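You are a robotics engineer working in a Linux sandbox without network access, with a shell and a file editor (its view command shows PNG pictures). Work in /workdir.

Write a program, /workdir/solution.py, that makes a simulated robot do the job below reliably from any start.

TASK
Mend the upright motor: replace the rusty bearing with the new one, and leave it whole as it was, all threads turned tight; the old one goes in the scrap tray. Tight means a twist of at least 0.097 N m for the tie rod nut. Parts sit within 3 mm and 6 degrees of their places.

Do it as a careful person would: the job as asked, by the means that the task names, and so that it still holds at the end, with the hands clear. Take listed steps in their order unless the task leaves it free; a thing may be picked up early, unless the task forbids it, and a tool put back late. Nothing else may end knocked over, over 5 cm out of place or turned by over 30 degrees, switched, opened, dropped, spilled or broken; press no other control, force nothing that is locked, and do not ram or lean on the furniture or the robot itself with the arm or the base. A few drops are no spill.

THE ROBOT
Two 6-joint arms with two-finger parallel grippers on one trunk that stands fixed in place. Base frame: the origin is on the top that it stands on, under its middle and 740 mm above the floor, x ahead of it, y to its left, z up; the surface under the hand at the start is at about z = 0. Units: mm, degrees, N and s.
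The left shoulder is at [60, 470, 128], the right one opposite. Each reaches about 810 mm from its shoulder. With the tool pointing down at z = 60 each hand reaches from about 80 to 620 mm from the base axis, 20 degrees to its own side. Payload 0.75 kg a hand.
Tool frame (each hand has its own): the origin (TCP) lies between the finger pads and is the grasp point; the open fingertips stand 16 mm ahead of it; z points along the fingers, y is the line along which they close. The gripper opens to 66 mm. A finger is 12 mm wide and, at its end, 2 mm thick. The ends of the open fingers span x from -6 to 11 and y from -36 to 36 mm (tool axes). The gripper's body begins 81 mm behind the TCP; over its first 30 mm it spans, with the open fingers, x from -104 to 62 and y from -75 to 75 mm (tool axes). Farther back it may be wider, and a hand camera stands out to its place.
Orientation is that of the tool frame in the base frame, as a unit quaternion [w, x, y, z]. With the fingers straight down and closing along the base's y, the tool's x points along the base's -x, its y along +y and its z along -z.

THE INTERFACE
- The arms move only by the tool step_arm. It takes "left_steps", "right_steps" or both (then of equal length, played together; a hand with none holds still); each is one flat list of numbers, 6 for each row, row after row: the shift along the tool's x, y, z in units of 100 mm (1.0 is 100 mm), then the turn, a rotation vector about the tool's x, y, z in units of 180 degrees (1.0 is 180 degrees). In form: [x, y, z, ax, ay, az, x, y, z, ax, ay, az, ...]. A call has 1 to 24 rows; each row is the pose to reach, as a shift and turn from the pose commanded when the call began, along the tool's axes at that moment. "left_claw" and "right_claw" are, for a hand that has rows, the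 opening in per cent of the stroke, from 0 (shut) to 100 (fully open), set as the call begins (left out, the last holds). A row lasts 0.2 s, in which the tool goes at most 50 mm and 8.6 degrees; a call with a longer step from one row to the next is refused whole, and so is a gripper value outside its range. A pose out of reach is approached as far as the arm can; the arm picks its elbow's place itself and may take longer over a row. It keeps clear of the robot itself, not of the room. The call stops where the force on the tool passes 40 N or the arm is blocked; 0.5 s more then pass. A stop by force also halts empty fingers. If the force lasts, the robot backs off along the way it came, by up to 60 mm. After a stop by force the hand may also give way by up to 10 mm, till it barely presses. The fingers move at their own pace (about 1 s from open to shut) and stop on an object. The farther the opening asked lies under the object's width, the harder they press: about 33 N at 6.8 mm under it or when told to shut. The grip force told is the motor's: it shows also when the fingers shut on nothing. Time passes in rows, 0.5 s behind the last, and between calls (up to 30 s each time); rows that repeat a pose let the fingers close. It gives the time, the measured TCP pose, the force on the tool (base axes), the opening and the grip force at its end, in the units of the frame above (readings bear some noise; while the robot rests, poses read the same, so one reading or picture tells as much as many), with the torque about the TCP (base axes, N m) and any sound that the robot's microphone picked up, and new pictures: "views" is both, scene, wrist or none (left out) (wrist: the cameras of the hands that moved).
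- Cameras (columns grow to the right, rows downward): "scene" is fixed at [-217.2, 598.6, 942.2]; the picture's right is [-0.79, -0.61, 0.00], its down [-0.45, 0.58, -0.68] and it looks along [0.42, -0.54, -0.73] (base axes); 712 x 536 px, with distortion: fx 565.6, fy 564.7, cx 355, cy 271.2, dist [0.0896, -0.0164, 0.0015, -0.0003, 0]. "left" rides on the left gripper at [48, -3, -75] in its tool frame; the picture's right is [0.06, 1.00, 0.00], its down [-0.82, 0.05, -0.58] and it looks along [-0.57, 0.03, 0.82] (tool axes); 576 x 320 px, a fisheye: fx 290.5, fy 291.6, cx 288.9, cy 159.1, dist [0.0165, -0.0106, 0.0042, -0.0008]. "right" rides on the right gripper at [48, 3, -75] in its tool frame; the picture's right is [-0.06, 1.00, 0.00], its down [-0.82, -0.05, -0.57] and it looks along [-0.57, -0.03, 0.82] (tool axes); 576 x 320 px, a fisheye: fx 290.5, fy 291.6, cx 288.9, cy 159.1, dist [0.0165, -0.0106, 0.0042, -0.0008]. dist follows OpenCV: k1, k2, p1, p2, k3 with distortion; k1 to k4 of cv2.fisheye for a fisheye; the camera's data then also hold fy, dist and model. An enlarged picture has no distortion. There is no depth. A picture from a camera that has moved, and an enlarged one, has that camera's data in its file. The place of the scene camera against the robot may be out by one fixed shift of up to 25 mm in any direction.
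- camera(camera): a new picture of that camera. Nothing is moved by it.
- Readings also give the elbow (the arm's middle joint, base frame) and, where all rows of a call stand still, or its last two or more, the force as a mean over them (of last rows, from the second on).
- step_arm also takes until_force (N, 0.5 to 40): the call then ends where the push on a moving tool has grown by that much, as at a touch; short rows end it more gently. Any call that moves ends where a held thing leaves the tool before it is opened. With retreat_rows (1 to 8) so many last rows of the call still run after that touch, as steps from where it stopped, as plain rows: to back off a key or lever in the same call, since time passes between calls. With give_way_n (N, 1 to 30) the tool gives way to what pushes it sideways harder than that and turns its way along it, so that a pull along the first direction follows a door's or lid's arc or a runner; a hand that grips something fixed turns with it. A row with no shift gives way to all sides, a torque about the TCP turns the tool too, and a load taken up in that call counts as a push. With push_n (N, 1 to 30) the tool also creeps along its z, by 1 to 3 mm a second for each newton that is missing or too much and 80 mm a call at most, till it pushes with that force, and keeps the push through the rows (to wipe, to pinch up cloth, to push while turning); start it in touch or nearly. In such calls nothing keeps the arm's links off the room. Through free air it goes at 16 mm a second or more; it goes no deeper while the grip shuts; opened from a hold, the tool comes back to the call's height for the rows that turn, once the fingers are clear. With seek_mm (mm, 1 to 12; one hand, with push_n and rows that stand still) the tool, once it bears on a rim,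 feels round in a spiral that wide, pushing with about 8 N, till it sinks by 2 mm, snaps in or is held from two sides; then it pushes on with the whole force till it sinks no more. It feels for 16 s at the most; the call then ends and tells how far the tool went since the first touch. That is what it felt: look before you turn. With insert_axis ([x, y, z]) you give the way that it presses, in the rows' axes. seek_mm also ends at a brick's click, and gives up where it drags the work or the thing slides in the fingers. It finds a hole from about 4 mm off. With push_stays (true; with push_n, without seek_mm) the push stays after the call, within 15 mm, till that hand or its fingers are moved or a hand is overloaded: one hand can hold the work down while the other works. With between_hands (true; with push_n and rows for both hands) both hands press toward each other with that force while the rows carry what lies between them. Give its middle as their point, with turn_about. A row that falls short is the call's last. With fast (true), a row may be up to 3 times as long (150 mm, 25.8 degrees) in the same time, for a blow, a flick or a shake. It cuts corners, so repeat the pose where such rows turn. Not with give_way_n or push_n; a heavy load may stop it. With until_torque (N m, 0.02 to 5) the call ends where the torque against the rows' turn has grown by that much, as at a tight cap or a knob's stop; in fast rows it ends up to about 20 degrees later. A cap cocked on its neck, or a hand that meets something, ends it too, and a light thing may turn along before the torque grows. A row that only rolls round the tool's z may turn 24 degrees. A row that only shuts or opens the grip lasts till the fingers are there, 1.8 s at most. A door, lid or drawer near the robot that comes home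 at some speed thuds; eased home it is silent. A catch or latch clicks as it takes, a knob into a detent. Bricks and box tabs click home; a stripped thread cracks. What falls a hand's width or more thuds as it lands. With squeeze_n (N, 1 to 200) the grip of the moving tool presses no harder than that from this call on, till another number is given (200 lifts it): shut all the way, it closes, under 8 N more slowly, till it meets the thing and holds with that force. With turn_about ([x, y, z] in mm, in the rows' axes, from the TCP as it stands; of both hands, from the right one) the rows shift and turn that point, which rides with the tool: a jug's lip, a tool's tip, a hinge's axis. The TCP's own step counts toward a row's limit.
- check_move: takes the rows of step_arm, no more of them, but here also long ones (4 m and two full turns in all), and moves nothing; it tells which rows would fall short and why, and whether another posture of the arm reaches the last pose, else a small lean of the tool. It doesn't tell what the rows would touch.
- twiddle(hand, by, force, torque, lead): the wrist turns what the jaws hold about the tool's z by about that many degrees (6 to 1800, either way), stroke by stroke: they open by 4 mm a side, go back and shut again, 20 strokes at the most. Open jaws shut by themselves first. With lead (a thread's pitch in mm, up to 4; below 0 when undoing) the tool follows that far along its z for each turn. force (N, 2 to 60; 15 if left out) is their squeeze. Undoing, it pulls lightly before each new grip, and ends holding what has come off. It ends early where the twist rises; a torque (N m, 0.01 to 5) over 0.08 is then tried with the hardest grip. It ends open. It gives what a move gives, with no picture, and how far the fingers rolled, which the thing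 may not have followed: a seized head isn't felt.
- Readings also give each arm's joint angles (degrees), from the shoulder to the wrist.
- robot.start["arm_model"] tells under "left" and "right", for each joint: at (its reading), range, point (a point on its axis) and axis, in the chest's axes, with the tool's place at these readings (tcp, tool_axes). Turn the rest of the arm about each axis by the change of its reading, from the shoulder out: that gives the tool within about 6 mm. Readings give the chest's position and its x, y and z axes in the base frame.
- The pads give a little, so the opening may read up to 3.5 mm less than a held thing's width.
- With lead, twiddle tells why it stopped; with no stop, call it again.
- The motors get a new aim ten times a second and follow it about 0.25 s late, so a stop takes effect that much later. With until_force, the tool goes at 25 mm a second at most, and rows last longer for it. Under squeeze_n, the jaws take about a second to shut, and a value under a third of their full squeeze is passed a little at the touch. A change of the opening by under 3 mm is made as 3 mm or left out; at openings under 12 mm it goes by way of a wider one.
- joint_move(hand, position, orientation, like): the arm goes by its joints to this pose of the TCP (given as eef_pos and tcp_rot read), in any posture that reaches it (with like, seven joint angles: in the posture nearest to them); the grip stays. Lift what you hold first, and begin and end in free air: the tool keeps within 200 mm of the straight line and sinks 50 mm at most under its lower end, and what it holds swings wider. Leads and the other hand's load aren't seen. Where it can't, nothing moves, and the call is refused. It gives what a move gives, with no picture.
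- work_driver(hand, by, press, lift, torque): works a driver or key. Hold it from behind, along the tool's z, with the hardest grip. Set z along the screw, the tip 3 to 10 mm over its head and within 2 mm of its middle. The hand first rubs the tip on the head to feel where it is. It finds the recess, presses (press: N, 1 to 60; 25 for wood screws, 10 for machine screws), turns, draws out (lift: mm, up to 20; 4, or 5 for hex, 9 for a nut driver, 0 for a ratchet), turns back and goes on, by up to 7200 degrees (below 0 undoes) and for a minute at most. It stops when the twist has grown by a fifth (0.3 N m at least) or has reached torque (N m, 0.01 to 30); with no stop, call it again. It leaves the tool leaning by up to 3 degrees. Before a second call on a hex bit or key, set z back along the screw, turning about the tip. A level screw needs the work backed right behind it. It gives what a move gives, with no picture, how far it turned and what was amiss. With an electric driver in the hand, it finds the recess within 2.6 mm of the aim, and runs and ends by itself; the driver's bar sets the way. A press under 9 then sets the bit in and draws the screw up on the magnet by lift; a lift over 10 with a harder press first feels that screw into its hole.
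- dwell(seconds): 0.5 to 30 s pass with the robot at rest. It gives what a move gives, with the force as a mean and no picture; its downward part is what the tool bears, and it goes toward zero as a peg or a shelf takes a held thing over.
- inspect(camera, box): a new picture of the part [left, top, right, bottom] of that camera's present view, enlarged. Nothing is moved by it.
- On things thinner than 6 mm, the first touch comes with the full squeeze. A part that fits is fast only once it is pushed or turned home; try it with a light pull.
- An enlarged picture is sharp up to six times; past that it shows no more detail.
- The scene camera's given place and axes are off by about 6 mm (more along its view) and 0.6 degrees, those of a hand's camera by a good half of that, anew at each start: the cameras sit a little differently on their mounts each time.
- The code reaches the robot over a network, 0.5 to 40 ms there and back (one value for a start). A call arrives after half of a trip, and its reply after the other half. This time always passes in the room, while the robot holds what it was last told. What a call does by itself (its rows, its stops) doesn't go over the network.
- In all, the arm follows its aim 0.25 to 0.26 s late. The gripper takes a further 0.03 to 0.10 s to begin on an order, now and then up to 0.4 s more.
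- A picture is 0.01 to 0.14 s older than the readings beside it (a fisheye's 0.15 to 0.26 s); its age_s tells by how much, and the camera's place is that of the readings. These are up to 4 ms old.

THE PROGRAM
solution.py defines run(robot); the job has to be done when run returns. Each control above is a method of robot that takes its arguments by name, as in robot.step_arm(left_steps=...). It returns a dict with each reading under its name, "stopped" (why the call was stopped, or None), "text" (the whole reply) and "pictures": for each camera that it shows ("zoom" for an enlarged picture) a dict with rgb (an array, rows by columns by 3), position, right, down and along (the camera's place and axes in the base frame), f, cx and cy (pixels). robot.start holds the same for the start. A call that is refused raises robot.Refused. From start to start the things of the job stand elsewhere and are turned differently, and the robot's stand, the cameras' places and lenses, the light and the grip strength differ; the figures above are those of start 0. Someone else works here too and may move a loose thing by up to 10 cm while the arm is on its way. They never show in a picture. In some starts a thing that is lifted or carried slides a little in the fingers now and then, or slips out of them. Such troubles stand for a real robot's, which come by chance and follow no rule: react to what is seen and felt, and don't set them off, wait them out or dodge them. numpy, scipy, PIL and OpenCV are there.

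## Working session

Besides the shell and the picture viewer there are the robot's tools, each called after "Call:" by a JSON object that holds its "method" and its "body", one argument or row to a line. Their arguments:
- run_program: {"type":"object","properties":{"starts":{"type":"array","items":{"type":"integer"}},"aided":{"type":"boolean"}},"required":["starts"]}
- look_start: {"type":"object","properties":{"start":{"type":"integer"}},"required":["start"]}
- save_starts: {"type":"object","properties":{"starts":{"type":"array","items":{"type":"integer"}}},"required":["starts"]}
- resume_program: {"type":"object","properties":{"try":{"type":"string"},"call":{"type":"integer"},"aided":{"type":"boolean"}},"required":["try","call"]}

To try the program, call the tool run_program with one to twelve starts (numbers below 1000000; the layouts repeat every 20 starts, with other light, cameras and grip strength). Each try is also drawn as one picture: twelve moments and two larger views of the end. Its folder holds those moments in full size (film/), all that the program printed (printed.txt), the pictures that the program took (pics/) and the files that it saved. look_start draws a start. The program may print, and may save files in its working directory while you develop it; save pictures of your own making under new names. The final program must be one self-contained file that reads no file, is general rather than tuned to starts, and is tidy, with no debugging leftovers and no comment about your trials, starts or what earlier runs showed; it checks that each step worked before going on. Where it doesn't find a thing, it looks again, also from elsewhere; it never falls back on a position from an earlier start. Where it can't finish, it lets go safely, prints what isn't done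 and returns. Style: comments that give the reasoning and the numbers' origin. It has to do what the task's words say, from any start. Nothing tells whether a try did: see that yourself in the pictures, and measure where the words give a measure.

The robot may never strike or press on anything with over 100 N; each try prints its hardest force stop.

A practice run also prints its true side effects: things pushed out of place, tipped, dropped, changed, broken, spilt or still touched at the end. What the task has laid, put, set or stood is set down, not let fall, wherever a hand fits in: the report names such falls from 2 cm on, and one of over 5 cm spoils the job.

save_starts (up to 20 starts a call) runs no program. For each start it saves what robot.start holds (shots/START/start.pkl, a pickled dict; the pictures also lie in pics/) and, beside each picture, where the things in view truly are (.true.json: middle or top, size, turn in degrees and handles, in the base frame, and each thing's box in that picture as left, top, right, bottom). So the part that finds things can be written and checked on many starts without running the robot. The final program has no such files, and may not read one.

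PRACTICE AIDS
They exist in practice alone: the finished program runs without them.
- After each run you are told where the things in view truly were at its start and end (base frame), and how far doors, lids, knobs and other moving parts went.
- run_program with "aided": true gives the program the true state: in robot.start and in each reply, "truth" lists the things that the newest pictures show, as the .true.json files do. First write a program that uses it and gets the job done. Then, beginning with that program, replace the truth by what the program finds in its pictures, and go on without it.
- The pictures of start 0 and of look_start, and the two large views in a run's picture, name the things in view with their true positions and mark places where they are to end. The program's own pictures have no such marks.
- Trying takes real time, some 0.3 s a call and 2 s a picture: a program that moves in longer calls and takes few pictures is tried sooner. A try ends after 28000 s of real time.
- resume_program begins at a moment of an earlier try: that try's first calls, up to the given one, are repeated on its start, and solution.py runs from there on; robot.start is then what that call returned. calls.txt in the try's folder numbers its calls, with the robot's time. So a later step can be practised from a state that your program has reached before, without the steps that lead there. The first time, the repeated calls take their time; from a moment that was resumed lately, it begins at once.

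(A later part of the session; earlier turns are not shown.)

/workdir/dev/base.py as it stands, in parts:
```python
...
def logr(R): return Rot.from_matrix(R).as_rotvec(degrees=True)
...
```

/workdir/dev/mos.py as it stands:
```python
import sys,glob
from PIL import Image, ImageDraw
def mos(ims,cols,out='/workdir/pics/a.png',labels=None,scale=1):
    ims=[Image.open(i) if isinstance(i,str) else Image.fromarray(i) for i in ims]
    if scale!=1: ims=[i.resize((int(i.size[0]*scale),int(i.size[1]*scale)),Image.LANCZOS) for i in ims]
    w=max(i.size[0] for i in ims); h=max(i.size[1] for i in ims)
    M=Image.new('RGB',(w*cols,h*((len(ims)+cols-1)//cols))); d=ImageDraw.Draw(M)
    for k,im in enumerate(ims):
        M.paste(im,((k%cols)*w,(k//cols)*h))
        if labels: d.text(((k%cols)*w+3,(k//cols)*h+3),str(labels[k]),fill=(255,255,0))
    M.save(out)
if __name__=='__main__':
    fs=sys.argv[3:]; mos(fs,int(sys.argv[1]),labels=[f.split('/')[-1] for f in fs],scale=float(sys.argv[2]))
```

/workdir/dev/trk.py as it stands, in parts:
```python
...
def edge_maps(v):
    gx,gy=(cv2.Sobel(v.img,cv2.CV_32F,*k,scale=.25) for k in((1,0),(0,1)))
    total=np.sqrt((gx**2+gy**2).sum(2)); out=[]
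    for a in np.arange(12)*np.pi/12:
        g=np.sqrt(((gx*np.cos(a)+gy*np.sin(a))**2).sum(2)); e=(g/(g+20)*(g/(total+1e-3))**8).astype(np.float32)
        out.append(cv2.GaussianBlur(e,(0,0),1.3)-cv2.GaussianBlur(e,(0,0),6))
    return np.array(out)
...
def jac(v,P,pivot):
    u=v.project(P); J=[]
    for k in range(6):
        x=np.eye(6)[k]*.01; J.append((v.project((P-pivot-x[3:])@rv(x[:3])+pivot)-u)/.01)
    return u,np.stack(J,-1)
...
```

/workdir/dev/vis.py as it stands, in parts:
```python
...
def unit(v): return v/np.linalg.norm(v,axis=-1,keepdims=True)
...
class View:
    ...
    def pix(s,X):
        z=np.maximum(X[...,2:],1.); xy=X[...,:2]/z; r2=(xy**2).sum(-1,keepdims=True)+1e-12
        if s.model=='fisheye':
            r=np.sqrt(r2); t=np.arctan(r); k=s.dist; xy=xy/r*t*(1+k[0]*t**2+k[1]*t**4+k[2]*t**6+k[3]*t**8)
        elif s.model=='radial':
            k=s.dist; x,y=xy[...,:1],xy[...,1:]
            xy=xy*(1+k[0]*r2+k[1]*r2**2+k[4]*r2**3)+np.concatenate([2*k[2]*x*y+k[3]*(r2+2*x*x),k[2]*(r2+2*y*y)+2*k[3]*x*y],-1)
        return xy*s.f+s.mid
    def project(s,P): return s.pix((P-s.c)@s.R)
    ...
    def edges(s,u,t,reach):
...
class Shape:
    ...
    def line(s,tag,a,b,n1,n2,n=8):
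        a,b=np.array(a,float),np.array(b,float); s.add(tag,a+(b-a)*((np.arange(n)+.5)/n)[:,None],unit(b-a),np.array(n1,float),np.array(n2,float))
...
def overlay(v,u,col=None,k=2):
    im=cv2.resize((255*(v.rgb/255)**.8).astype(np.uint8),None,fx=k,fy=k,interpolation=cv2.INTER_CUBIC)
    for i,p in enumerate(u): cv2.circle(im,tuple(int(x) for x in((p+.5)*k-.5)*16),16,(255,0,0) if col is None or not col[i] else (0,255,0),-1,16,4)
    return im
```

```bash
cd /workdir/dev; cat > fing.py <<'E'
from trk import *
from scipy.optimize import least_squares
res=pickle.load(open('res8.pkl','rb'))
def corners(pic):
    "far corner (obtuse) and near tip of each finger, as unit rays in the camera frame"
    im=cv2.GaussianBlur(pic['rgb'].astype(np.float32).mean(2),(0,0),.7); big=cv2.resize(im,None,fx=3,fy=3,interpolation=cv2.INTER_CUBIC)
    thr=(np.percentile(im,15)+np.percentile(im[:150],60))/2
    m=(big<thr).astype(np.uint8); m=cv2.morphologyEx(m,cv2.MORPH_OPEN,np.ones((5,5)))
    cs,_=cv2.findContours(m,cv2.RETR_EXTERNAL,cv2.CHAIN_APPROX_NONE); out=[]
    for c in sorted(sorted(cs,key=cv2.contourArea)[-2:],key=lambda c:c[:,0,0].mean()):
        p=cv2.approxPolyDP(c,4,True)[:,0]; p=(p+.5)/3-.5; out.append(p[(p[:,0]>3)&(p[:,0]<572)&(p[:,1]<572)])
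    return out
for s in (0,12):
    st,M,log,blog=pickle.load(open(f'../runs/008_start{s}/log.pkl','rb'))
    for l in log:
        if l['tag']=='fingz': print(s,l['w'],l['pic']['f'],l['pic']['cx'],l['pic']['cy'],[c.round(1).tolist() for c in corners(l['pic'])])
st,M,log,blog=pickle.load(open(f'../runs/008_start0/log.pkl','rb'))
mos([(255*(l['pic']['rgb']/255)**.5).astype(np.uint8) for l in log if l['tag']=='fingz'],3)
# roll calibration
for s,L in res.items():
    st=pickle.load(open(f'../runs/008_start{s}/log.pkl','rb'))[0]; side=L[0]['side']; K=Kin(st,side); L=[r for r in L if not r['tag'].endswith('z') and not r['tag'].startswith(('hys','still'))]
    m0=np.array([r['R'].T@(r['c0']+r['M']-r['p']) for r in L]); Rm=Rot.from_matrix([r['R'].T@r['R0'] for r in L]).mean().as_matrix()
    def f(x):
        o=[]
        for r in L:
            q=K.ik(r['p'],r['R'],r['q'][K.ix]); p,R=K.fk(q+x[:6]); o+=[*(p+R@(m0.mean(0)+x[6:9])+x[12:15]-r['c']-r['M']),*logr(R@rv(x[9:12])@Rm@r['Rc'].T)*2]
        return np.r_[o,x[:6]/8,x[6:9]/12,x[9:12]/1.,x[12:15]/8]
    r=least_squares(f,np.zeros(15)); print(s,side,'m0',m0.mean(0),m0.std(0),'dq',r.x[:6],'mount',r.x[6:9]+m0.mean(0),r.x[9:12],'base',r.x[12:],'rms',r.fun[:-15].reshape(-1,6).std(0))
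E
python3 fing.py
```

```text
0 13.4 555.2 310.4 285.6 [[[278.0, 54.7], [269.3, 53.3], [241.0, 57.0], [222.7, 57.0], [192.0, 62.0], [173.3, 62.3], [167.3, 64.7], [125.3, 67.3], [69.7, 83.7], [65.7, 88.3], [55.7, 93.3], [49.0, 100.7], [77.0, 97.3], [103.0, 97.0], [128.0, 99.7], [157.7, 107.0], [182.3, 117.0], [187.3, 125.0], [224.7, 147.7], [249.7, 167.7], [240.3, 168.0], [215.7, 147.7], [191.0, 133.7], [176.0, 134.3], [175.0, 137.7], [170.3, 135.3], [163.7, 136.3], [160.3, 130.3], [163.3, 122.7], [160.3, 120.7], [133.0, 114.3], [132.0, 117.3], [126.0, 116.3], [124.7, 119.0], [117.0, 118.3], [115.7, 116.7], [118.0, 113.3], [102.7, 114.0], [92.0, 121.0], [80.3, 123.3], [75.0, 123.0], [73.3, 118.0], [70.0, 116.3], [57.3, 119.0], [54.3, 126.3], [52.0, 127.3], [49.0, 138.7], [39.0, 152.7], [11.7, 178.0], [5.3, 195.7], [7.0, 197.3], [13.7, 197.0], [56.7, 155.0], [44.0, 173.0], [22.3, 196.3], [25.3, 199.3], [58.7, 163.3], [71.3, 152.7], [56.0, 176.7], [49.7, 181.3], [28.3, 206.0], [25.0, 203.3], [13.0, 201.0], [7.0, 206.3], [19.3, 206.3], [15.3, 212.0], [16.7, 221.3], [11.3, 491.0], [24.0, 487.7], [179.7, 538.7], [182.0, 535.7], [343.7, 542.0], [342.3, 539.3], [308.0, 519.3], [284.7, 531.7], [266.0, 534.3], [259.7, 530.3], [242.0, 526.0], [223.7, 517.0], [215.7, 510.7], [208.3, 509.0], [191.3, 496.0], [194.0, 477.7], [198.0, 473.0], [219.3, 460.0], [343.0, 535.7], [349.3, 537.3], [349.3, 514.3], [347.3, 504.3], [258.0, 443.0], [228.3, 426.0], [227.0, 419.3], [215.3, 421.0], [214.7, 431.7], [225.0, 430.7], [225.3, 433.0], [222.7, 434.7], [213.7, 433.7], [211.0, 442.0], [213.3, 445.7], [209.3, 448.3], [201.0, 461.7], [198.0, 462.0], [214.3, 396.7], [220.7, 400.3], [238.7, 395.3], [240.7, 381.0], [221.3, 386.0], [219.7, 384.0], [238.3, 375.7], [244.3, 341.3], [245.7, 341.0], [246.0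, 350.0], [248.3, 344.3], [257.0, 346.7], [256.7, 344.7], [248.7, 341.3], [250.0, 337.7], [258.0, 339.3], [262.3, 344.0], [263.3, 351.7], [273.0, 342.0], [269.7, 337.0], [266.0, 336.3], [267.0, 330.3], [262.0, 326.0], [266.0, 321.7], [262.0, 314.7], [266.7, 310.0], [265.7, 297.3], [269.7, 294.0], [266.3, 258.7], [264.3, 255.0], [263.7, 210.3], [260.7, 203.3], [261.0, 193.3], [254.0, 189.7], [253.3, 170.0], [248.0, 161.3], [263.0, 175.3], [276.7, 193.3], [290.0, 219.0], [296.0, 236.3], [299.7, 258.0], [297.3, 295.7], [291.0, 318.7], [298.7, 318.0], [305.3, 322.0], [307.3, 330.3], [304.0, 337.0], [312.0, 336.7], [313.7, 333.0], [311.0, 293.3], [282.0, 59.0]], [[332.3, 175.3], [327.7, 229.0], [341.0, 175.3]]]
0 33.3 555.2 310.4 285.6 [[[155.0, 119.3], [143.3, 118.3], [141.0, 116.0], [129.3, 114.0], [132.3, 116.3], [128.3, 119.7], [123.0, 117.0], [122.0, 114.3], [117.7, 113.7], [106.3, 114.3], [94.7, 122.3], [77.7, 124.0], [73.7, 117.3], [62.0, 118.7], [55.3, 122.3], [55.7, 124.7], [48.0, 133.0], [51.0, 138.3], [48.7, 139.3], [41.0, 153.3], [27.3, 167.3], [11.0, 177.7], [5.0, 199.0], [7.7, 196.7], [9.0, 198.7], [16.0, 198.3], [55.7, 160.0], [52.0, 167.0], [24.3, 197.7], [27.7, 200.7], [61.0, 164.7], [72.7, 155.0], [63.0, 170.0], [35.7, 203.7], [29.3, 206.0], [16.3, 201.3], [10.0, 207.0], [95.0, 544.0], [101.7, 529.3], [109.3, 529.3], [112.7, 527.0], [117.0, 529.7], [122.3, 526.3], [122.0, 532.3], [123.7, 532.3], [128.3, 520.0], [132.0, 521.3], [134.0, 526.0], [138.7, 523.3], [138.7, 514.7], [130.0, 510.0], [126.7, 505.3], [110.3, 503.3], [109.3, 499.3], [123.0, 462.7], [159.7, 479.3], [148.0, 467.7], [139.0, 454.0], [139.7, 447.7], [148.0, 441.3], [150.3, 441.7], [151.7, 430.3], [153.7, 428.7], [152.0, 422.7], [158.7, 420.7], [158.7, 418.7], [155.7, 416.0], [141.7, 416.3], [139.0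, 414.3], [196.3, 404.7], [195.0, 402.3], [166.0, 399.0], [159.7, 394.7], [154.7, 394.7], [146.0, 388.7], [161.3, 333.0], [178.7, 346.3], [177.0, 356.7], [183.3, 354.7], [187.0, 355.7], [207.0, 380.7], [208.7, 379.7], [209.3, 370.7], [211.7, 370.7], [211.0, 381.0], [219.0, 385.7], [216.3, 398.3], [223.7, 401.0], [240.0, 396.7], [242.7, 380.0], [240.0, 383.0], [233.0, 385.0], [222.0, 385.3], [240.0, 377.0], [245.7, 344.3], [246.0, 352.7], [249.3, 345.7], [258.3, 347.7], [257.7, 345.7], [250.7, 343.0], [249.3, 339.3], [253.3, 338.0], [259.7, 340.7], [266.3, 351.7], [283.7, 329.7], [284.0, 327.3], [281.3, 326.3], [286.7, 322.3], [283.0, 320.0], [271.0, 320.0], [268.7, 315.3], [271.0, 310.3], [269.7, 301.3], [274.0, 299.7], [270.3, 284.0], [272.3, 275.7], [268.3, 270.3], [266.0, 245.7], [267.3, 241.0], [265.0, 232.7], [265.3, 210.3], [262.3, 206.0], [263.0, 193.3], [258.0, 191.7], [256.0, 183.3], [241.7, 168.0], [215.3, 147.3], [199.0, 138.0], [184.3, 133.3], [176.7, 128.0], [174.3, 130.3], [176.3, 135.7], [167.3, 133.0], [164.0, 128.0], [168.0, 128.0], [170.0, 125.7]], [[392.0, 178.0], [384.0, 231.7], [400.7, 178.3]]]
0 65.9 555.2 310.4 285.6 [[[273.7, 51.0], [226.3, 54.0], [148.7, 64.0], [100.0, 67.0], [28.7, 86.7], [39.7, 87.3], [41.7, 90.3], [35.3, 96.3], [35.7, 100.0], [32.3, 100.7], [33.0, 105.3], [13.0, 114.3], [4.0, 121.7], [32.7, 109.0], [38.3, 103.0], [74.0, 97.0], [102.7, 96.7], [125.7, 99.0], [149.3, 105.0], [150.3, 106.3], [148.3, 108.3], [177.7, 120.0], [199.7, 132.0], [205.7, 137.3], [201.0, 137.3], [159.3, 118.7], [135.7, 112.0], [115.7, 109.3], [104.0, 110.3], [91.0, 119.0], [78.0, 119.0], [71.0, 113.3], [66.7, 112.7], [45.3, 118.7], [44.0, 124.3], [39.0, 128.0], [38.7, 133.0], [34.0, 133.3], [37.0, 137.7], [36.7, 141.7], [33.7, 143.7], [36.0, 147.0], [23.7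, 160.3], [17.3, 162.3], [15.7, 165.3], [9.0, 163.3], [18.0, 408.7], [21.0, 407.7], [22.7, 399.3], [25.7, 398.7], [27.3, 410.0], [35.0, 409.3], [30.3, 411.3], [31.0, 416.0], [34.3, 414.7], [37.7, 417.3], [41.0, 417.0], [41.3, 419.0], [50.3, 417.0], [52.7, 418.7], [58.0, 414.7], [62.0, 419.0], [69.3, 418.7], [75.3, 411.3], [83.0, 414.0], [96.0, 423.7], [105.0, 434.7], [111.7, 448.0], [112.0, 463.3], [107.7, 471.0], [109.3, 474.7], [112.3, 473.7], [115.3, 476.0], [123.0, 474.3], [124.0, 471.3], [122.0, 470.0], [126.7, 469.7], [124.7, 466.0], [126.7, 464.3], [160.0, 479.3], [157.3, 474.0], [149.3, 466.7], [150.7, 460.0], [149.0, 457.3], [151.3, 455.0], [152.0, 445.3], [154.7, 444.7], [156.0, 438.0], [160.0, 435.3], [162.0, 429.0], [166.0, 428.3], [168.3, 430.7], [167.7, 428.0], [171.0, 426.7], [165.7, 424.3], [163.7, 419.0], [174.0, 417.7], [175.7, 411.0], [154.0, 411.3], [152.3, 413.0], [149.7, 411.3], [192.3, 403.7], [195.0, 407.3], [197.0, 405.3], [194.0, 397.3], [179.3, 397.3], [174.7, 394.0], [167.3, 394.0], [164.3, 389.7], [160.3, 391.3], [159.7, 388.0], [154.0, 389.3], [156.7, 385.0], [153.3, 385.0], [152.3, 381.3], [150.0, 381.7], [148.3, 378.7], [154.0, 375.0], [153.3, 370.7], [149.3, 368.3], [148.3, 363.3], [144.7, 362.3], [149.0, 357.0], [150.7, 350.0], [155.0, 347.7], [157.0, 343.3], [144.7, 332.0], [148.3, 325.3], [155.3, 328.0], [174.3, 342.7], [176.3, 345.7], [174.3, 353.0], [176.0, 357.3], [184.3, 355.0], [195.0, 367.0], [196.7, 371.3], [192.7, 375.7], [195.0, 377.7], [206.0, 406.3], [209.7, 431.3], [224.3, 431.0], [221.0, 433.7], [212.0, 433.0], [210.0, 440.7], [212.0, 444.7], [208.0, 447.0], [201.3, 459.0], [190.7, 470.0], [174.7, 480.0], [149.3, 491.0], [127.0, 494.3], [126.3, 502.3], [121.7, 498.3], [92.7, 501.0], [95.0, 507.0], [94.0, 514.0], [97.0, 519.0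], [93.0, 533.0], [98.3, 531.7], [102.7, 527.7], [109.3, 528.0], [112.0, 530.7], [118.7, 527.7], [119.0, 530.7], [122.7, 531.7], [125.3, 524.0], [127.0, 529.7], [128.7, 529.7], [130.3, 525.7], [137.0, 521.7], [137.7, 514.0], [127.7, 507.7], [128.3, 505.0], [138.7, 513.0], [145.3, 493.7], [148.3, 496.3], [144.3, 503.7], [145.7, 505.7], [220.3, 459.7], [345.3, 537.3], [349.3, 537.7], [347.7, 502.7], [240.7, 429.7], [228.0, 424.7], [226.7, 418.3], [214.0, 421.3], [215.3, 415.0], [233.0, 413.3], [235.3, 401.0], [217.0, 402.7], [213.7, 408.7], [211.0, 395.0], [206.0, 383.3], [208.7, 380.0], [215.0, 382.3], [213.0, 395.7], [217.3, 400.0], [237.3, 395.3], [242.0, 369.3], [251.0, 362.3], [244.0, 358.3], [246.0, 345.0], [256.7, 346.3], [256.0, 343.3], [248.3, 341.0], [247.0, 337.3], [251.0, 336.3], [258.3, 339.7], [263.3, 352.0], [281.7, 328.7], [293.7, 299.0], [294.0, 303.7], [289.0, 320.0], [298.3, 317.7], [305.0, 322.0], [306.3, 329.0], [302.7, 336.7], [312.0, 336.0], [313.7, 331.7], [313.0, 301.7], [308.3, 277.7], [306.3, 245.3], [303.0, 228.7], [305.0, 213.7], [298.0, 187.3], [299.7, 180.0], [297.0, 175.0], [292.7, 149.0], [281.3, 57.3]], [[488.3, 182.7], [475.0, 235.7], [497.3, 183.0]]]
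12 13.2 555.2 310.4 285.6 [[[48.0, 168.3], [20.3, 197.7], [14.3, 196.7], [8.7, 206.0], [4.0, 205.7], [20.3, 222.0], [52.0, 205.0], [58.0, 198.0], [85.0, 190.7], [93.3, 190.0], [87.3, 192.0], [88.0, 194.3], [93.7, 196.7], [100.3, 194.7], [101.7, 196.7], [104.7, 195.7], [105.7, 198.0], [109.0, 194.7], [117.3, 193.7], [151.0, 196.0], [177.0, 202.0], [195.0, 208.7], [188.0, 212.7], [151.3, 203.3], [86.7, 206.3], [78.7, 209.3], [66.7, 219.3], [58.3, 220.3], [55.0, 228.0], [43.7, 231.3], [39.0, 230.0], [37.0, 233.3], [40.3, 235.0], [36.0, 237.7], [16.3, 237.0], [10.3, 240.0], [8.0, 238.3], [10.0, 249.0], [17.7, 250.0], [24.7, 255.0], [23.3, 256.3], [16.7, 253.0], [8.7, 255.0], [20.3, 261.3], [22.0, 272.0], [17.0, 276.0], [6.7, 274.0], [216.0, 525.7], [296.0, 544.0], [369.7, 456.0], [328.7, 445.3], [323.0, 460.7], [303.3, 486.0], [297.0, 487.3], [294.7, 491.0], [288.3, 490.0], [272.3, 493.0], [257.7, 493.0], [240.7, 488.7], [234.3, 490.0], [226.7, 505.7], [218.0, 515.3], [226.0, 474.7], [230.0, 466.0], [231.3, 449.3], [238.0, 450.7], [254.0, 443.7], [257.3, 421.3], [373.3, 454.3], [374.7, 450.0], [371.7, 424.3], [373.3, 423.3], [545.0, 518.3], [557.0, 523.7], [564.3, 530.3], [360.3, 186.0], [352.3, 186.0], [346.3, 237.7], [372.0, 414.7], [370.7, 419.0], [363.7, 415.0], [354.3, 413.7], [288.0, 391.3], [279.0, 391.7], [288.3, 379.3], [287.7, 372.3], [276.3, 372.0], [276.7, 367.3], [279.7, 366.7], [281.0, 362.7], [278.7, 358.3], [283.0, 353.0], [279.7, 347.7], [282.7, 336.3], [279.0, 335.0], [280.0, 329.3], [278.3, 327.7], [282.7, 322.3], [276.7, 320.7], [279.0, 315.7], [273.0, 312.3], [270.7, 305.0], [272.0, 294.3], [267.7, 289.7], [269.3, 287.0], [266.0, 284.3], [266.0, 282.0], [268.0, 282.0], [267.7, 269.3], [271.3, 251.3], [286.7, 270.0], [301.0, 301.3], [304.0, 316.7], [303.7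, 336.7], [298.7, 364.0], [306.0, 370.0], [303.3, 380.3], [312.7, 378.7], [293.0, 147.3], [289.3, 141.3], [264.0, 140.7], [168.3, 148.0], [131.3, 148.0], [100.7, 153.0]], [[561.3, 152.0], [562.7, 165.0], [565.0, 163.3]]]
12 33.3 555.2 310.4 285.6 [[[290.7, 144.3], [265.0, 143.0], [186.0, 147.7], [177.3, 150.3], [141.0, 150.3], [49.3, 170.3], [33.7, 184.7], [31.0, 190.3], [19.7, 197.7], [16.3, 196.0], [17.3, 193.3], [13.3, 186.3], [6.0, 187.3], [4.3, 189.0], [3.7, 196.7], [5.3, 191.0], [7.3, 194.3], [4.7, 200.3], [6.3, 202.3], [12.0, 232.7], [23.3, 223.7], [53.7, 207.7], [63.3, 198.7], [85.3, 193.7], [88.0, 194.3], [88.3, 197.7], [93.7, 200.0], [108.0, 200.7], [118.3, 196.3], [141.3, 197.7], [139.3, 200.0], [118.7, 206.0], [88.0, 208.3], [77.3, 214.0], [67.7, 223.0], [53.7, 225.0], [54.3, 227.0], [47.3, 230.0], [36.0, 228.7], [32.0, 235.0], [21.7, 238.3], [18.3, 233.7], [11.3, 239.0], [12.0, 242.0], [137.0, 570.3], [145.7, 570.3], [149.7, 565.3], [154.7, 563.7], [155.3, 557.7], [150.0, 552.3], [130.3, 550.7], [141.7, 507.3], [143.0, 506.7], [147.0, 514.0], [149.3, 514.7], [148.0, 517.7], [178.3, 530.7], [168.0, 516.0], [171.0, 512.7], [171.3, 506.3], [175.3, 499.3], [180.7, 494.7], [180.0, 485.7], [162.7, 486.0], [162.3, 484.3], [218.3, 475.7], [217.0, 473.3], [183.0, 470.7], [181.3, 467.3], [171.0, 459.0], [167.0, 459.0], [161.0, 452.7], [162.7, 450.3], [160.7, 442.0], [170.0, 407.0], [189.0, 417.0], [203.3, 427.7], [224.7, 450.0], [227.3, 449.7], [227.7, 443.0], [230.7, 441.0], [231.0, 449.3], [237.3, 453.3], [255.0, 445.7], [257.7, 424.0], [259.3, 423.3], [375.7, 456.7], [373.0, 423.3], [371.0, 420.3], [313.0, 400.3], [285.0, 392.3], [281.0, 393.0], [293.0, 373.3], [284.3, 369.7], [286.7, 365.7], [283.3, 362.7], [287.3, 352.3], [283.7, 340.0], [285.0, 336.0], [283.0, 331.3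], [285.0, 328.0], [284.0, 322.3], [278.7, 318.3], [277.0, 310.3], [273.3, 308.7], [274.7, 299.3], [271.7, 296.7], [271.3, 280.3], [267.3, 277.3], [267.0, 267.3], [260.7, 265.7], [259.0, 256.0], [253.7, 250.0], [219.7, 227.0], [219.7, 223.7], [222.0, 223.7], [227.0, 229.0], [229.7, 228.7], [243.7, 236.7], [262.7, 250.7], [271.3, 259.7], [272.7, 258.3], [251.0, 235.3], [253.0, 235.7], [276.7, 257.7], [288.3, 273.3], [299.3, 296.0], [305.3, 320.0], [304.3, 345.3], [299.7, 366.3], [304.0, 368.0], [307.0, 372.7], [304.0, 382.7], [313.7, 380.7], [313.7, 364.0], [294.3, 149.7]], [[410.3, 189.3], [401.0, 240.0], [418.7, 189.3]]]
12 66.0 555.2 310.4 285.6 [[[290.7, 143.0], [277.0, 140.3], [178.7, 147.0], [134.3, 147.3], [104.0, 152.0], [42.7, 169.3], [38.0, 171.0], [30.7, 180.3], [19.3, 185.0], [4.7, 185.0], [3.7, 186.7], [3.7, 193.7], [3.7, 189.3], [6.3, 192.3], [4.3, 197.7], [19.0, 492.3], [25.0, 496.0], [34.7, 485.3], [47.3, 480.7], [71.0, 477.3], [84.0, 478.0], [93.7, 481.0], [94.3, 488.3], [106.3, 492.0], [110.0, 485.7], [116.3, 486.3], [135.7, 498.0], [142.0, 505.3], [147.3, 516.7], [177.3, 530.0], [178.7, 528.7], [168.3, 517.0], [174.0, 514.7], [175.7, 508.7], [183.0, 501.3], [190.7, 500.3], [193.3, 498.0], [196.3, 499.3], [199.3, 496.3], [206.3, 495.7], [208.0, 493.7], [211.0, 496.0], [212.0, 493.0], [217.7, 490.3], [216.3, 482.3], [186.3, 481.0], [188.3, 479.0], [215.0, 475.0], [219.0, 479.0], [218.7, 472.7], [198.0, 469.0], [197.0, 465.0], [188.3, 464.7], [188.3, 462.7], [195.7, 462.3], [196.0, 460.7], [192.7, 459.3], [192.3, 455.3], [188.3, 454.3], [187.0, 450.7], [184.0, 453.3], [181.0, 452.7], [171.0, 442.0], [168.0, 442.3], [159.3, 436.0], [150.0, 434.7], [147.3, 431.3], [138.3, 429.0], [138.7, 426.7], [134.0, 421.7], [134.7, 411.0], [117.7, 442.7], [113.7, 438.3],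 [125.0, 408.0], [111.7, 416.7], [72.3, 416.3], [69.3, 418.7], [59.0, 419.0], [55.7, 422.7], [53.3, 422.7], [53.3, 419.3], [51.3, 419.0], [47.3, 424.3], [60.3, 391.0], [91.7, 391.7], [92.3, 385.3], [98.3, 384.3], [108.0, 387.3], [107.0, 394.0], [121.0, 397.7], [125.7, 390.7], [128.3, 392.0], [127.0, 398.7], [145.0, 404.3], [147.7, 398.7], [150.0, 398.0], [175.0, 408.3], [203.0, 427.0], [221.0, 446.7], [222.3, 450.3], [218.3, 451.3], [227.7, 475.0], [227.0, 483.3], [232.7, 478.0], [233.3, 474.7], [238.7, 476.3], [249.0, 474.0], [249.3, 465.0], [234.3, 467.3], [233.0, 463.7], [235.0, 462.3], [238.3, 464.7], [253.7, 460.0], [254.7, 449.3], [239.0, 452.3], [254.7, 444.7], [258.0, 422.3], [375.3, 455.0], [372.3, 421.0], [368.7, 417.3], [287.7, 390.0], [282.0, 390.3], [293.3, 372.7], [301.7, 343.3], [299.0, 365.0], [303.0, 366.7], [306.3, 371.3], [303.7, 381.3], [312.7, 380.0], [313.7, 372.3], [306.0, 281.0], [307.7, 273.0], [303.0, 252.7], [293.7, 148.3]], [[504.7, 194.7], [489.7, 244.7], [512.3, 194.7]]]
0 left m0 [ 48.16  -3.26 -74.71] [0.49 0.4  0.12] dq [-0.4  -0.08  0.29  1.12 -0.1   0.45] mount [ 46.12   0.7  -72.37] [-0.11  0.12 -0.03] base [ 0.44  1.1  -0.63] rms [0.39 0.17 0.2  0.17 0.29 0.28]
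1 right m0 [ 48.3    3.13 -74.92] [0.42 0.57 0.13] dq [ 0.9   0.2   0.1  -2.44 -0.92 -3.98] mount [ 48.25  -0.47 -71.69] [-0.14  0.17 -0.04] base [-2.9   1.15 -1.21] rms [0.29 0.19 0.16 0.18 0.31 0.11]
3 left m0 [ 48.06  -2.64 -74.66] [0.5  0.37 0.15] dq [-0.99 -0.01 -0.41  3.63  0.    1.96] mount [ 44.04  -2.   -70.57] [ 0.23  0.23 -0.03] base [-1.32  3.92 -2.15] rms [0.22 0.75 0.22 0.13 0.16 0.24]
11 left m0 [ 48.4   -2.85 -74.67] [0.42 0.55 0.2 ] dq [-0.08  0.48  0.13 -0.22  0.51  1.57] mount [ 49.51  -2.72 -79.22] [-0.45  0.14 -0.03] base [1.22 1.23 1.74] rms [0.37 0.28 0.38 0.25 0.28 0.33]
12 left m0 [ 47.73  -2.86 -74.7 ] [0.25 0.43 0.18] dq [-0.3  -0.28 -0.25  1.49 -0.94  2.4 ] mount [ 48.75  -3.12 -71.48] [-0.11 -0.29 -0.04] base [-1.73  1.03 -1.05] rms [0.18 0.24 0.21 0.18 0.21 0.18]
17 left m0 [ 48.08  -3.08 -74.66] [0.44 0.35 0.16] dq [-0.11 -0.21  0.17  0.02  2.23 -4.96] mount [ 50.31  -1.71 -73.5 ] [-0.14 -0.39  0.07] base [ 6.52  0.31 -0.11] rms [0.53 0.34 0.3  0.19 0.43 0.15]
```

View /workdir/pics/a.png

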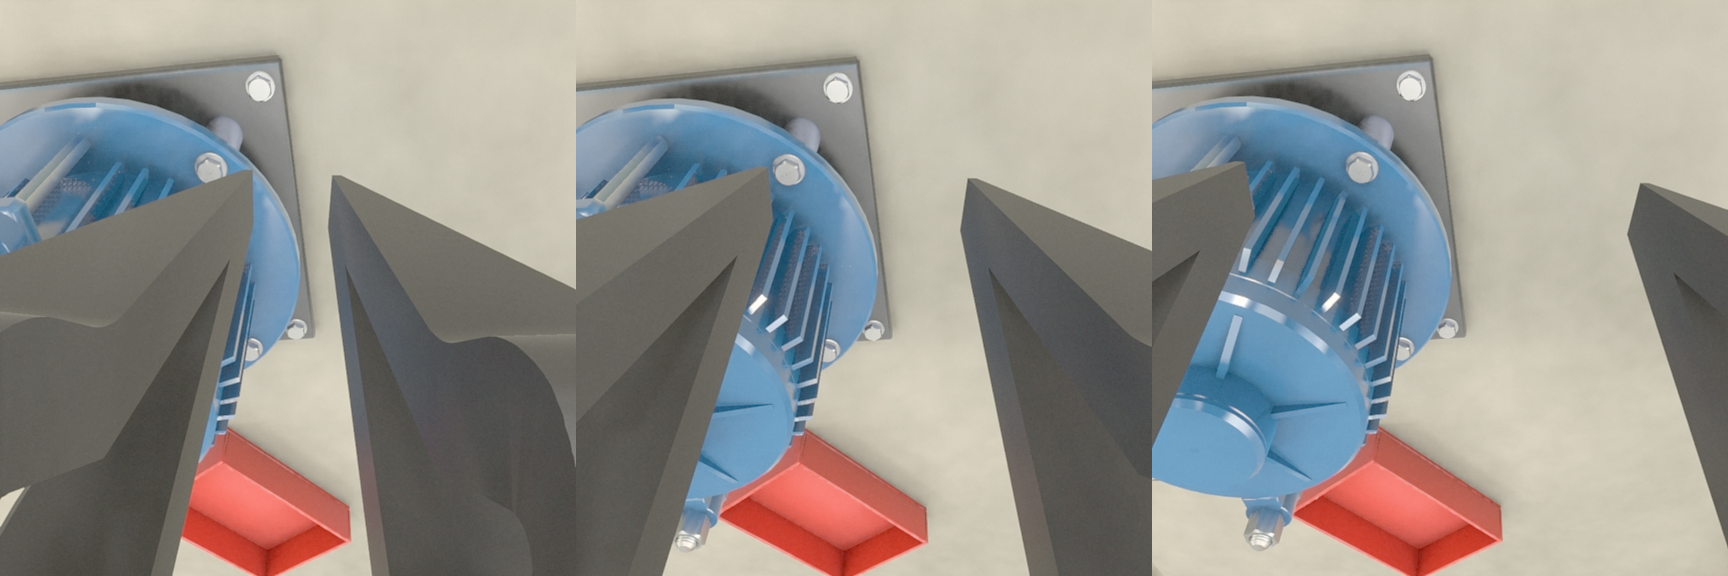

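```bash
cd /workdir/dev; cat > fing2.py <<'E'
from trk import *
from scipy.optimize import least_squares
MOUNT={0:[46.12,0.7],1:[48.25,-0.47],3:[44.04,-2],11:[49.51,-2.72],12:[48.75,-3.12],17:[50.31,-1.71]}
F0=dict(x0=-2.5,x1=7.5,xb=-8,xd=13,yd=22,t=1.5,y0=0.,yb=0.)
def fingers(d,w):
    S=Shape()
    for s in(-1,1):
        y=w/2+d['y0']; X=np.array([1.,0,0])
        for tag,a,b,n in(('A',(d['x0'],y,16),(d['x1'],y,16),14),('B',(d['x0'],y,16),(d['xb'],y+d['yb'],-16),24),('D',(d['x1'],y+d['t'],16),(d['xd'],y+d['yd'],-16),24),('C',(d['x1'],y,16),(d['x1'],y+d['t'],16),2)):
            S.line(tag,np.multiply(a,[1,s,1]),np.multiply(b,[1,s,1]),X,X,n)
    return np.concatenate(S.rows),S.tags
G=[]
for s in MOUNT:
    st,M,log,blog=pickle.load(open(f'../runs/008_start{s}/log.pkl','rb'))
    for L in(log,blog):
        V=[]
        for l in L:
            if l['tag']!='fingz': continue
            v=View(l['pic']); v.c=l['R'].T@(v.c-l['p']); v.R=l['R'].T@v.R; v.w=l['w']; V.append(v)
        Rm=Rot.from_matrix([v.R for v in V]).mean().as_matrix()
        for v in V: v.R=Rm
        G.append(dict(s=s,main=L is log,V=V,c=np.mean([v.c for v in V],0),R=Rm,side=L[0]['side']))
d=dict(F0)
for g in G:
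    Es=[edge_maps(v) for v in g['V']]; best=(-1e9,)
    C=g['c']+np.mgrid[-9:9.1:.5,-9:9.1:.5,-9:9.1:1].reshape(3,-1).T; sc=np.zeros(len(C))
    for v,E in zip(g['V'],Es):
        E=np.array([cv2.GaussianBlur(e,(0,0),1.5) for e in E]); v.c=g['c']; A,_=fingers(d,v.w); A=A[::2]; t=unit(v.project(A[:,0]+.1*A[:,1])-v.project(A[:,0])); b=np.round((np.arctan2(t[:,1],t[:,0])+np.pi/2)/np.pi*12).astype(int)%12
        u=np.clip(v.pix((A[None,:,0]-C[:,None])@v.R).round().astype(int),0,575); sc+=E[b,u[...,1],u[...,0]].sum(1)
    g['c']=C[sc.argmax()]
free=list(F0)
for reach,sig in [(12,6)]*4+[(6,2.5)]*4+[(3,1)]*6:
    n=len(free); H=np.zeros((n+6*len(G),)*2); b=np.zeros(len(H)); out=[]; RR=[]
    for i,g in enumerate(G):
        for v in g['V']:
            v.c,v.R=g['c'],g['R']; A,tags=fingers(d,v.w); u,Jp=jac(v,A[:,0],v.c); t=unit(v.project(A[:,0]+.1*A[:,1])-u); nn,off,gr=v.edges(u,t,reach)
            w=gr/(gr+30)*np.exp(-.5*(off/sig)**2)*((u>3)&(u<572)).all(1)[:,None]; j=w.argmax(1); r=off[np.arange(len(u)),j]; w=w.max(1); r=np.where(w>1e-6,r,0)
            J=np.zeros((len(u),len(H))); J[:,n+6*i:n+6*i+6]=(Jp*nn[:,:,None]).sum(1)
            for k,key in enumerate(free): J[:,k]=((v.project(fingers({**d,key:d[key]+.01},v.w)[0][:,0])-u)*nn).sum(1)/.01
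            H+=J.T@(J*w[:,None]); b+=J.T@(w*r); out.append((v,u,w>.1)); RR.append(np.sqrt((w*r*r).sum()/w.sum()))
        k=n+6*i; H[k:k+3,k:k+3]+=np.eye(3)*3; b[k:k+3]-=3*g.get('rot',np.zeros(3))
        if g['main']: H[k+3,k+3]+=1; b[k+3]+=MOUNT[g['s']][0]-g['c'][0]
    x=np.linalg.solve(H+np.eye(len(H))*.01,b)
    for k,key in enumerate(free): d[key]+=x[k]
    for i,g in enumerate(G): y=x[n+6*i:n+6*i+6]; g['R']=rv(y[:3])@g['R']; g['c']=g['c']+y[3:]; g['rot']=g.get('rot',0)+y[:3]
print({k:round(v,2) for k,v in d.items()},np.round(np.mean(RR),2),np.round(max(RR),2))
for g in G: print(g['s'],g['side'],g['c'],g['rot'],MOUNT[g['s']] if g['main'] else '')
mos([overlay(*out[i],k=1) for i in(0,2,4)],3)
E
python3 fing2.py
```

```text
{'x0': np.float64(-1.58), 'x1': np.float64(8.45), 'xb': np.float64(-13.09), 'xd': np.float64(14.62), 'yd': np.float64(16.27), 't': np.float64(1.59), 'y0': np.float64(-0.09), 'yb': np.float64(3.22)} 0.27 0.42
0 left [ 45.99   0.85 -70.4 ] [-0.01  0.24  0.27] [46.12, 0.7]
0 right [ 51.71   4.49 -75.75] [ 0.07 -0.01 -0.01] 
1 right [ 48.43  -0.59 -69.48] [-0.07  0.13  0.04] [48.25, -0.47]
1 left [ 53.54  -2.82 -78.56] [-0.21 -0.25 -0.28] 
3 left [ 44.1   -2.27 -68.48] [ 0.24  0.28 -0.28] [44.04, -2]
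3 right [ 50.82   4.45 -78.65] [-0.16  0.32  0.11] 
11 left [ 49.41  -2.66 -78.27] [-0.44  0.12  0.15] [49.51, -2.72]
11 right [ 46.64   3.68 -73.34] [-0.03 -0.06  0.22] 
12 left [ 48.84  -3.38 -71.54] [-0.12 -0.24 -0.51] [48.75, -3.12]
12 right [ 51.59   5.5  -78.44] [-0.33 -0.32 -0.01] 
17 left [ 50.2   -1.98 -74.22] [ 0.01 -0.39 -0.17] [50.31, -1.71]
17 right [ 46.61   3.63 -78.  ] [-0.17 -0.12  0.49] 
```

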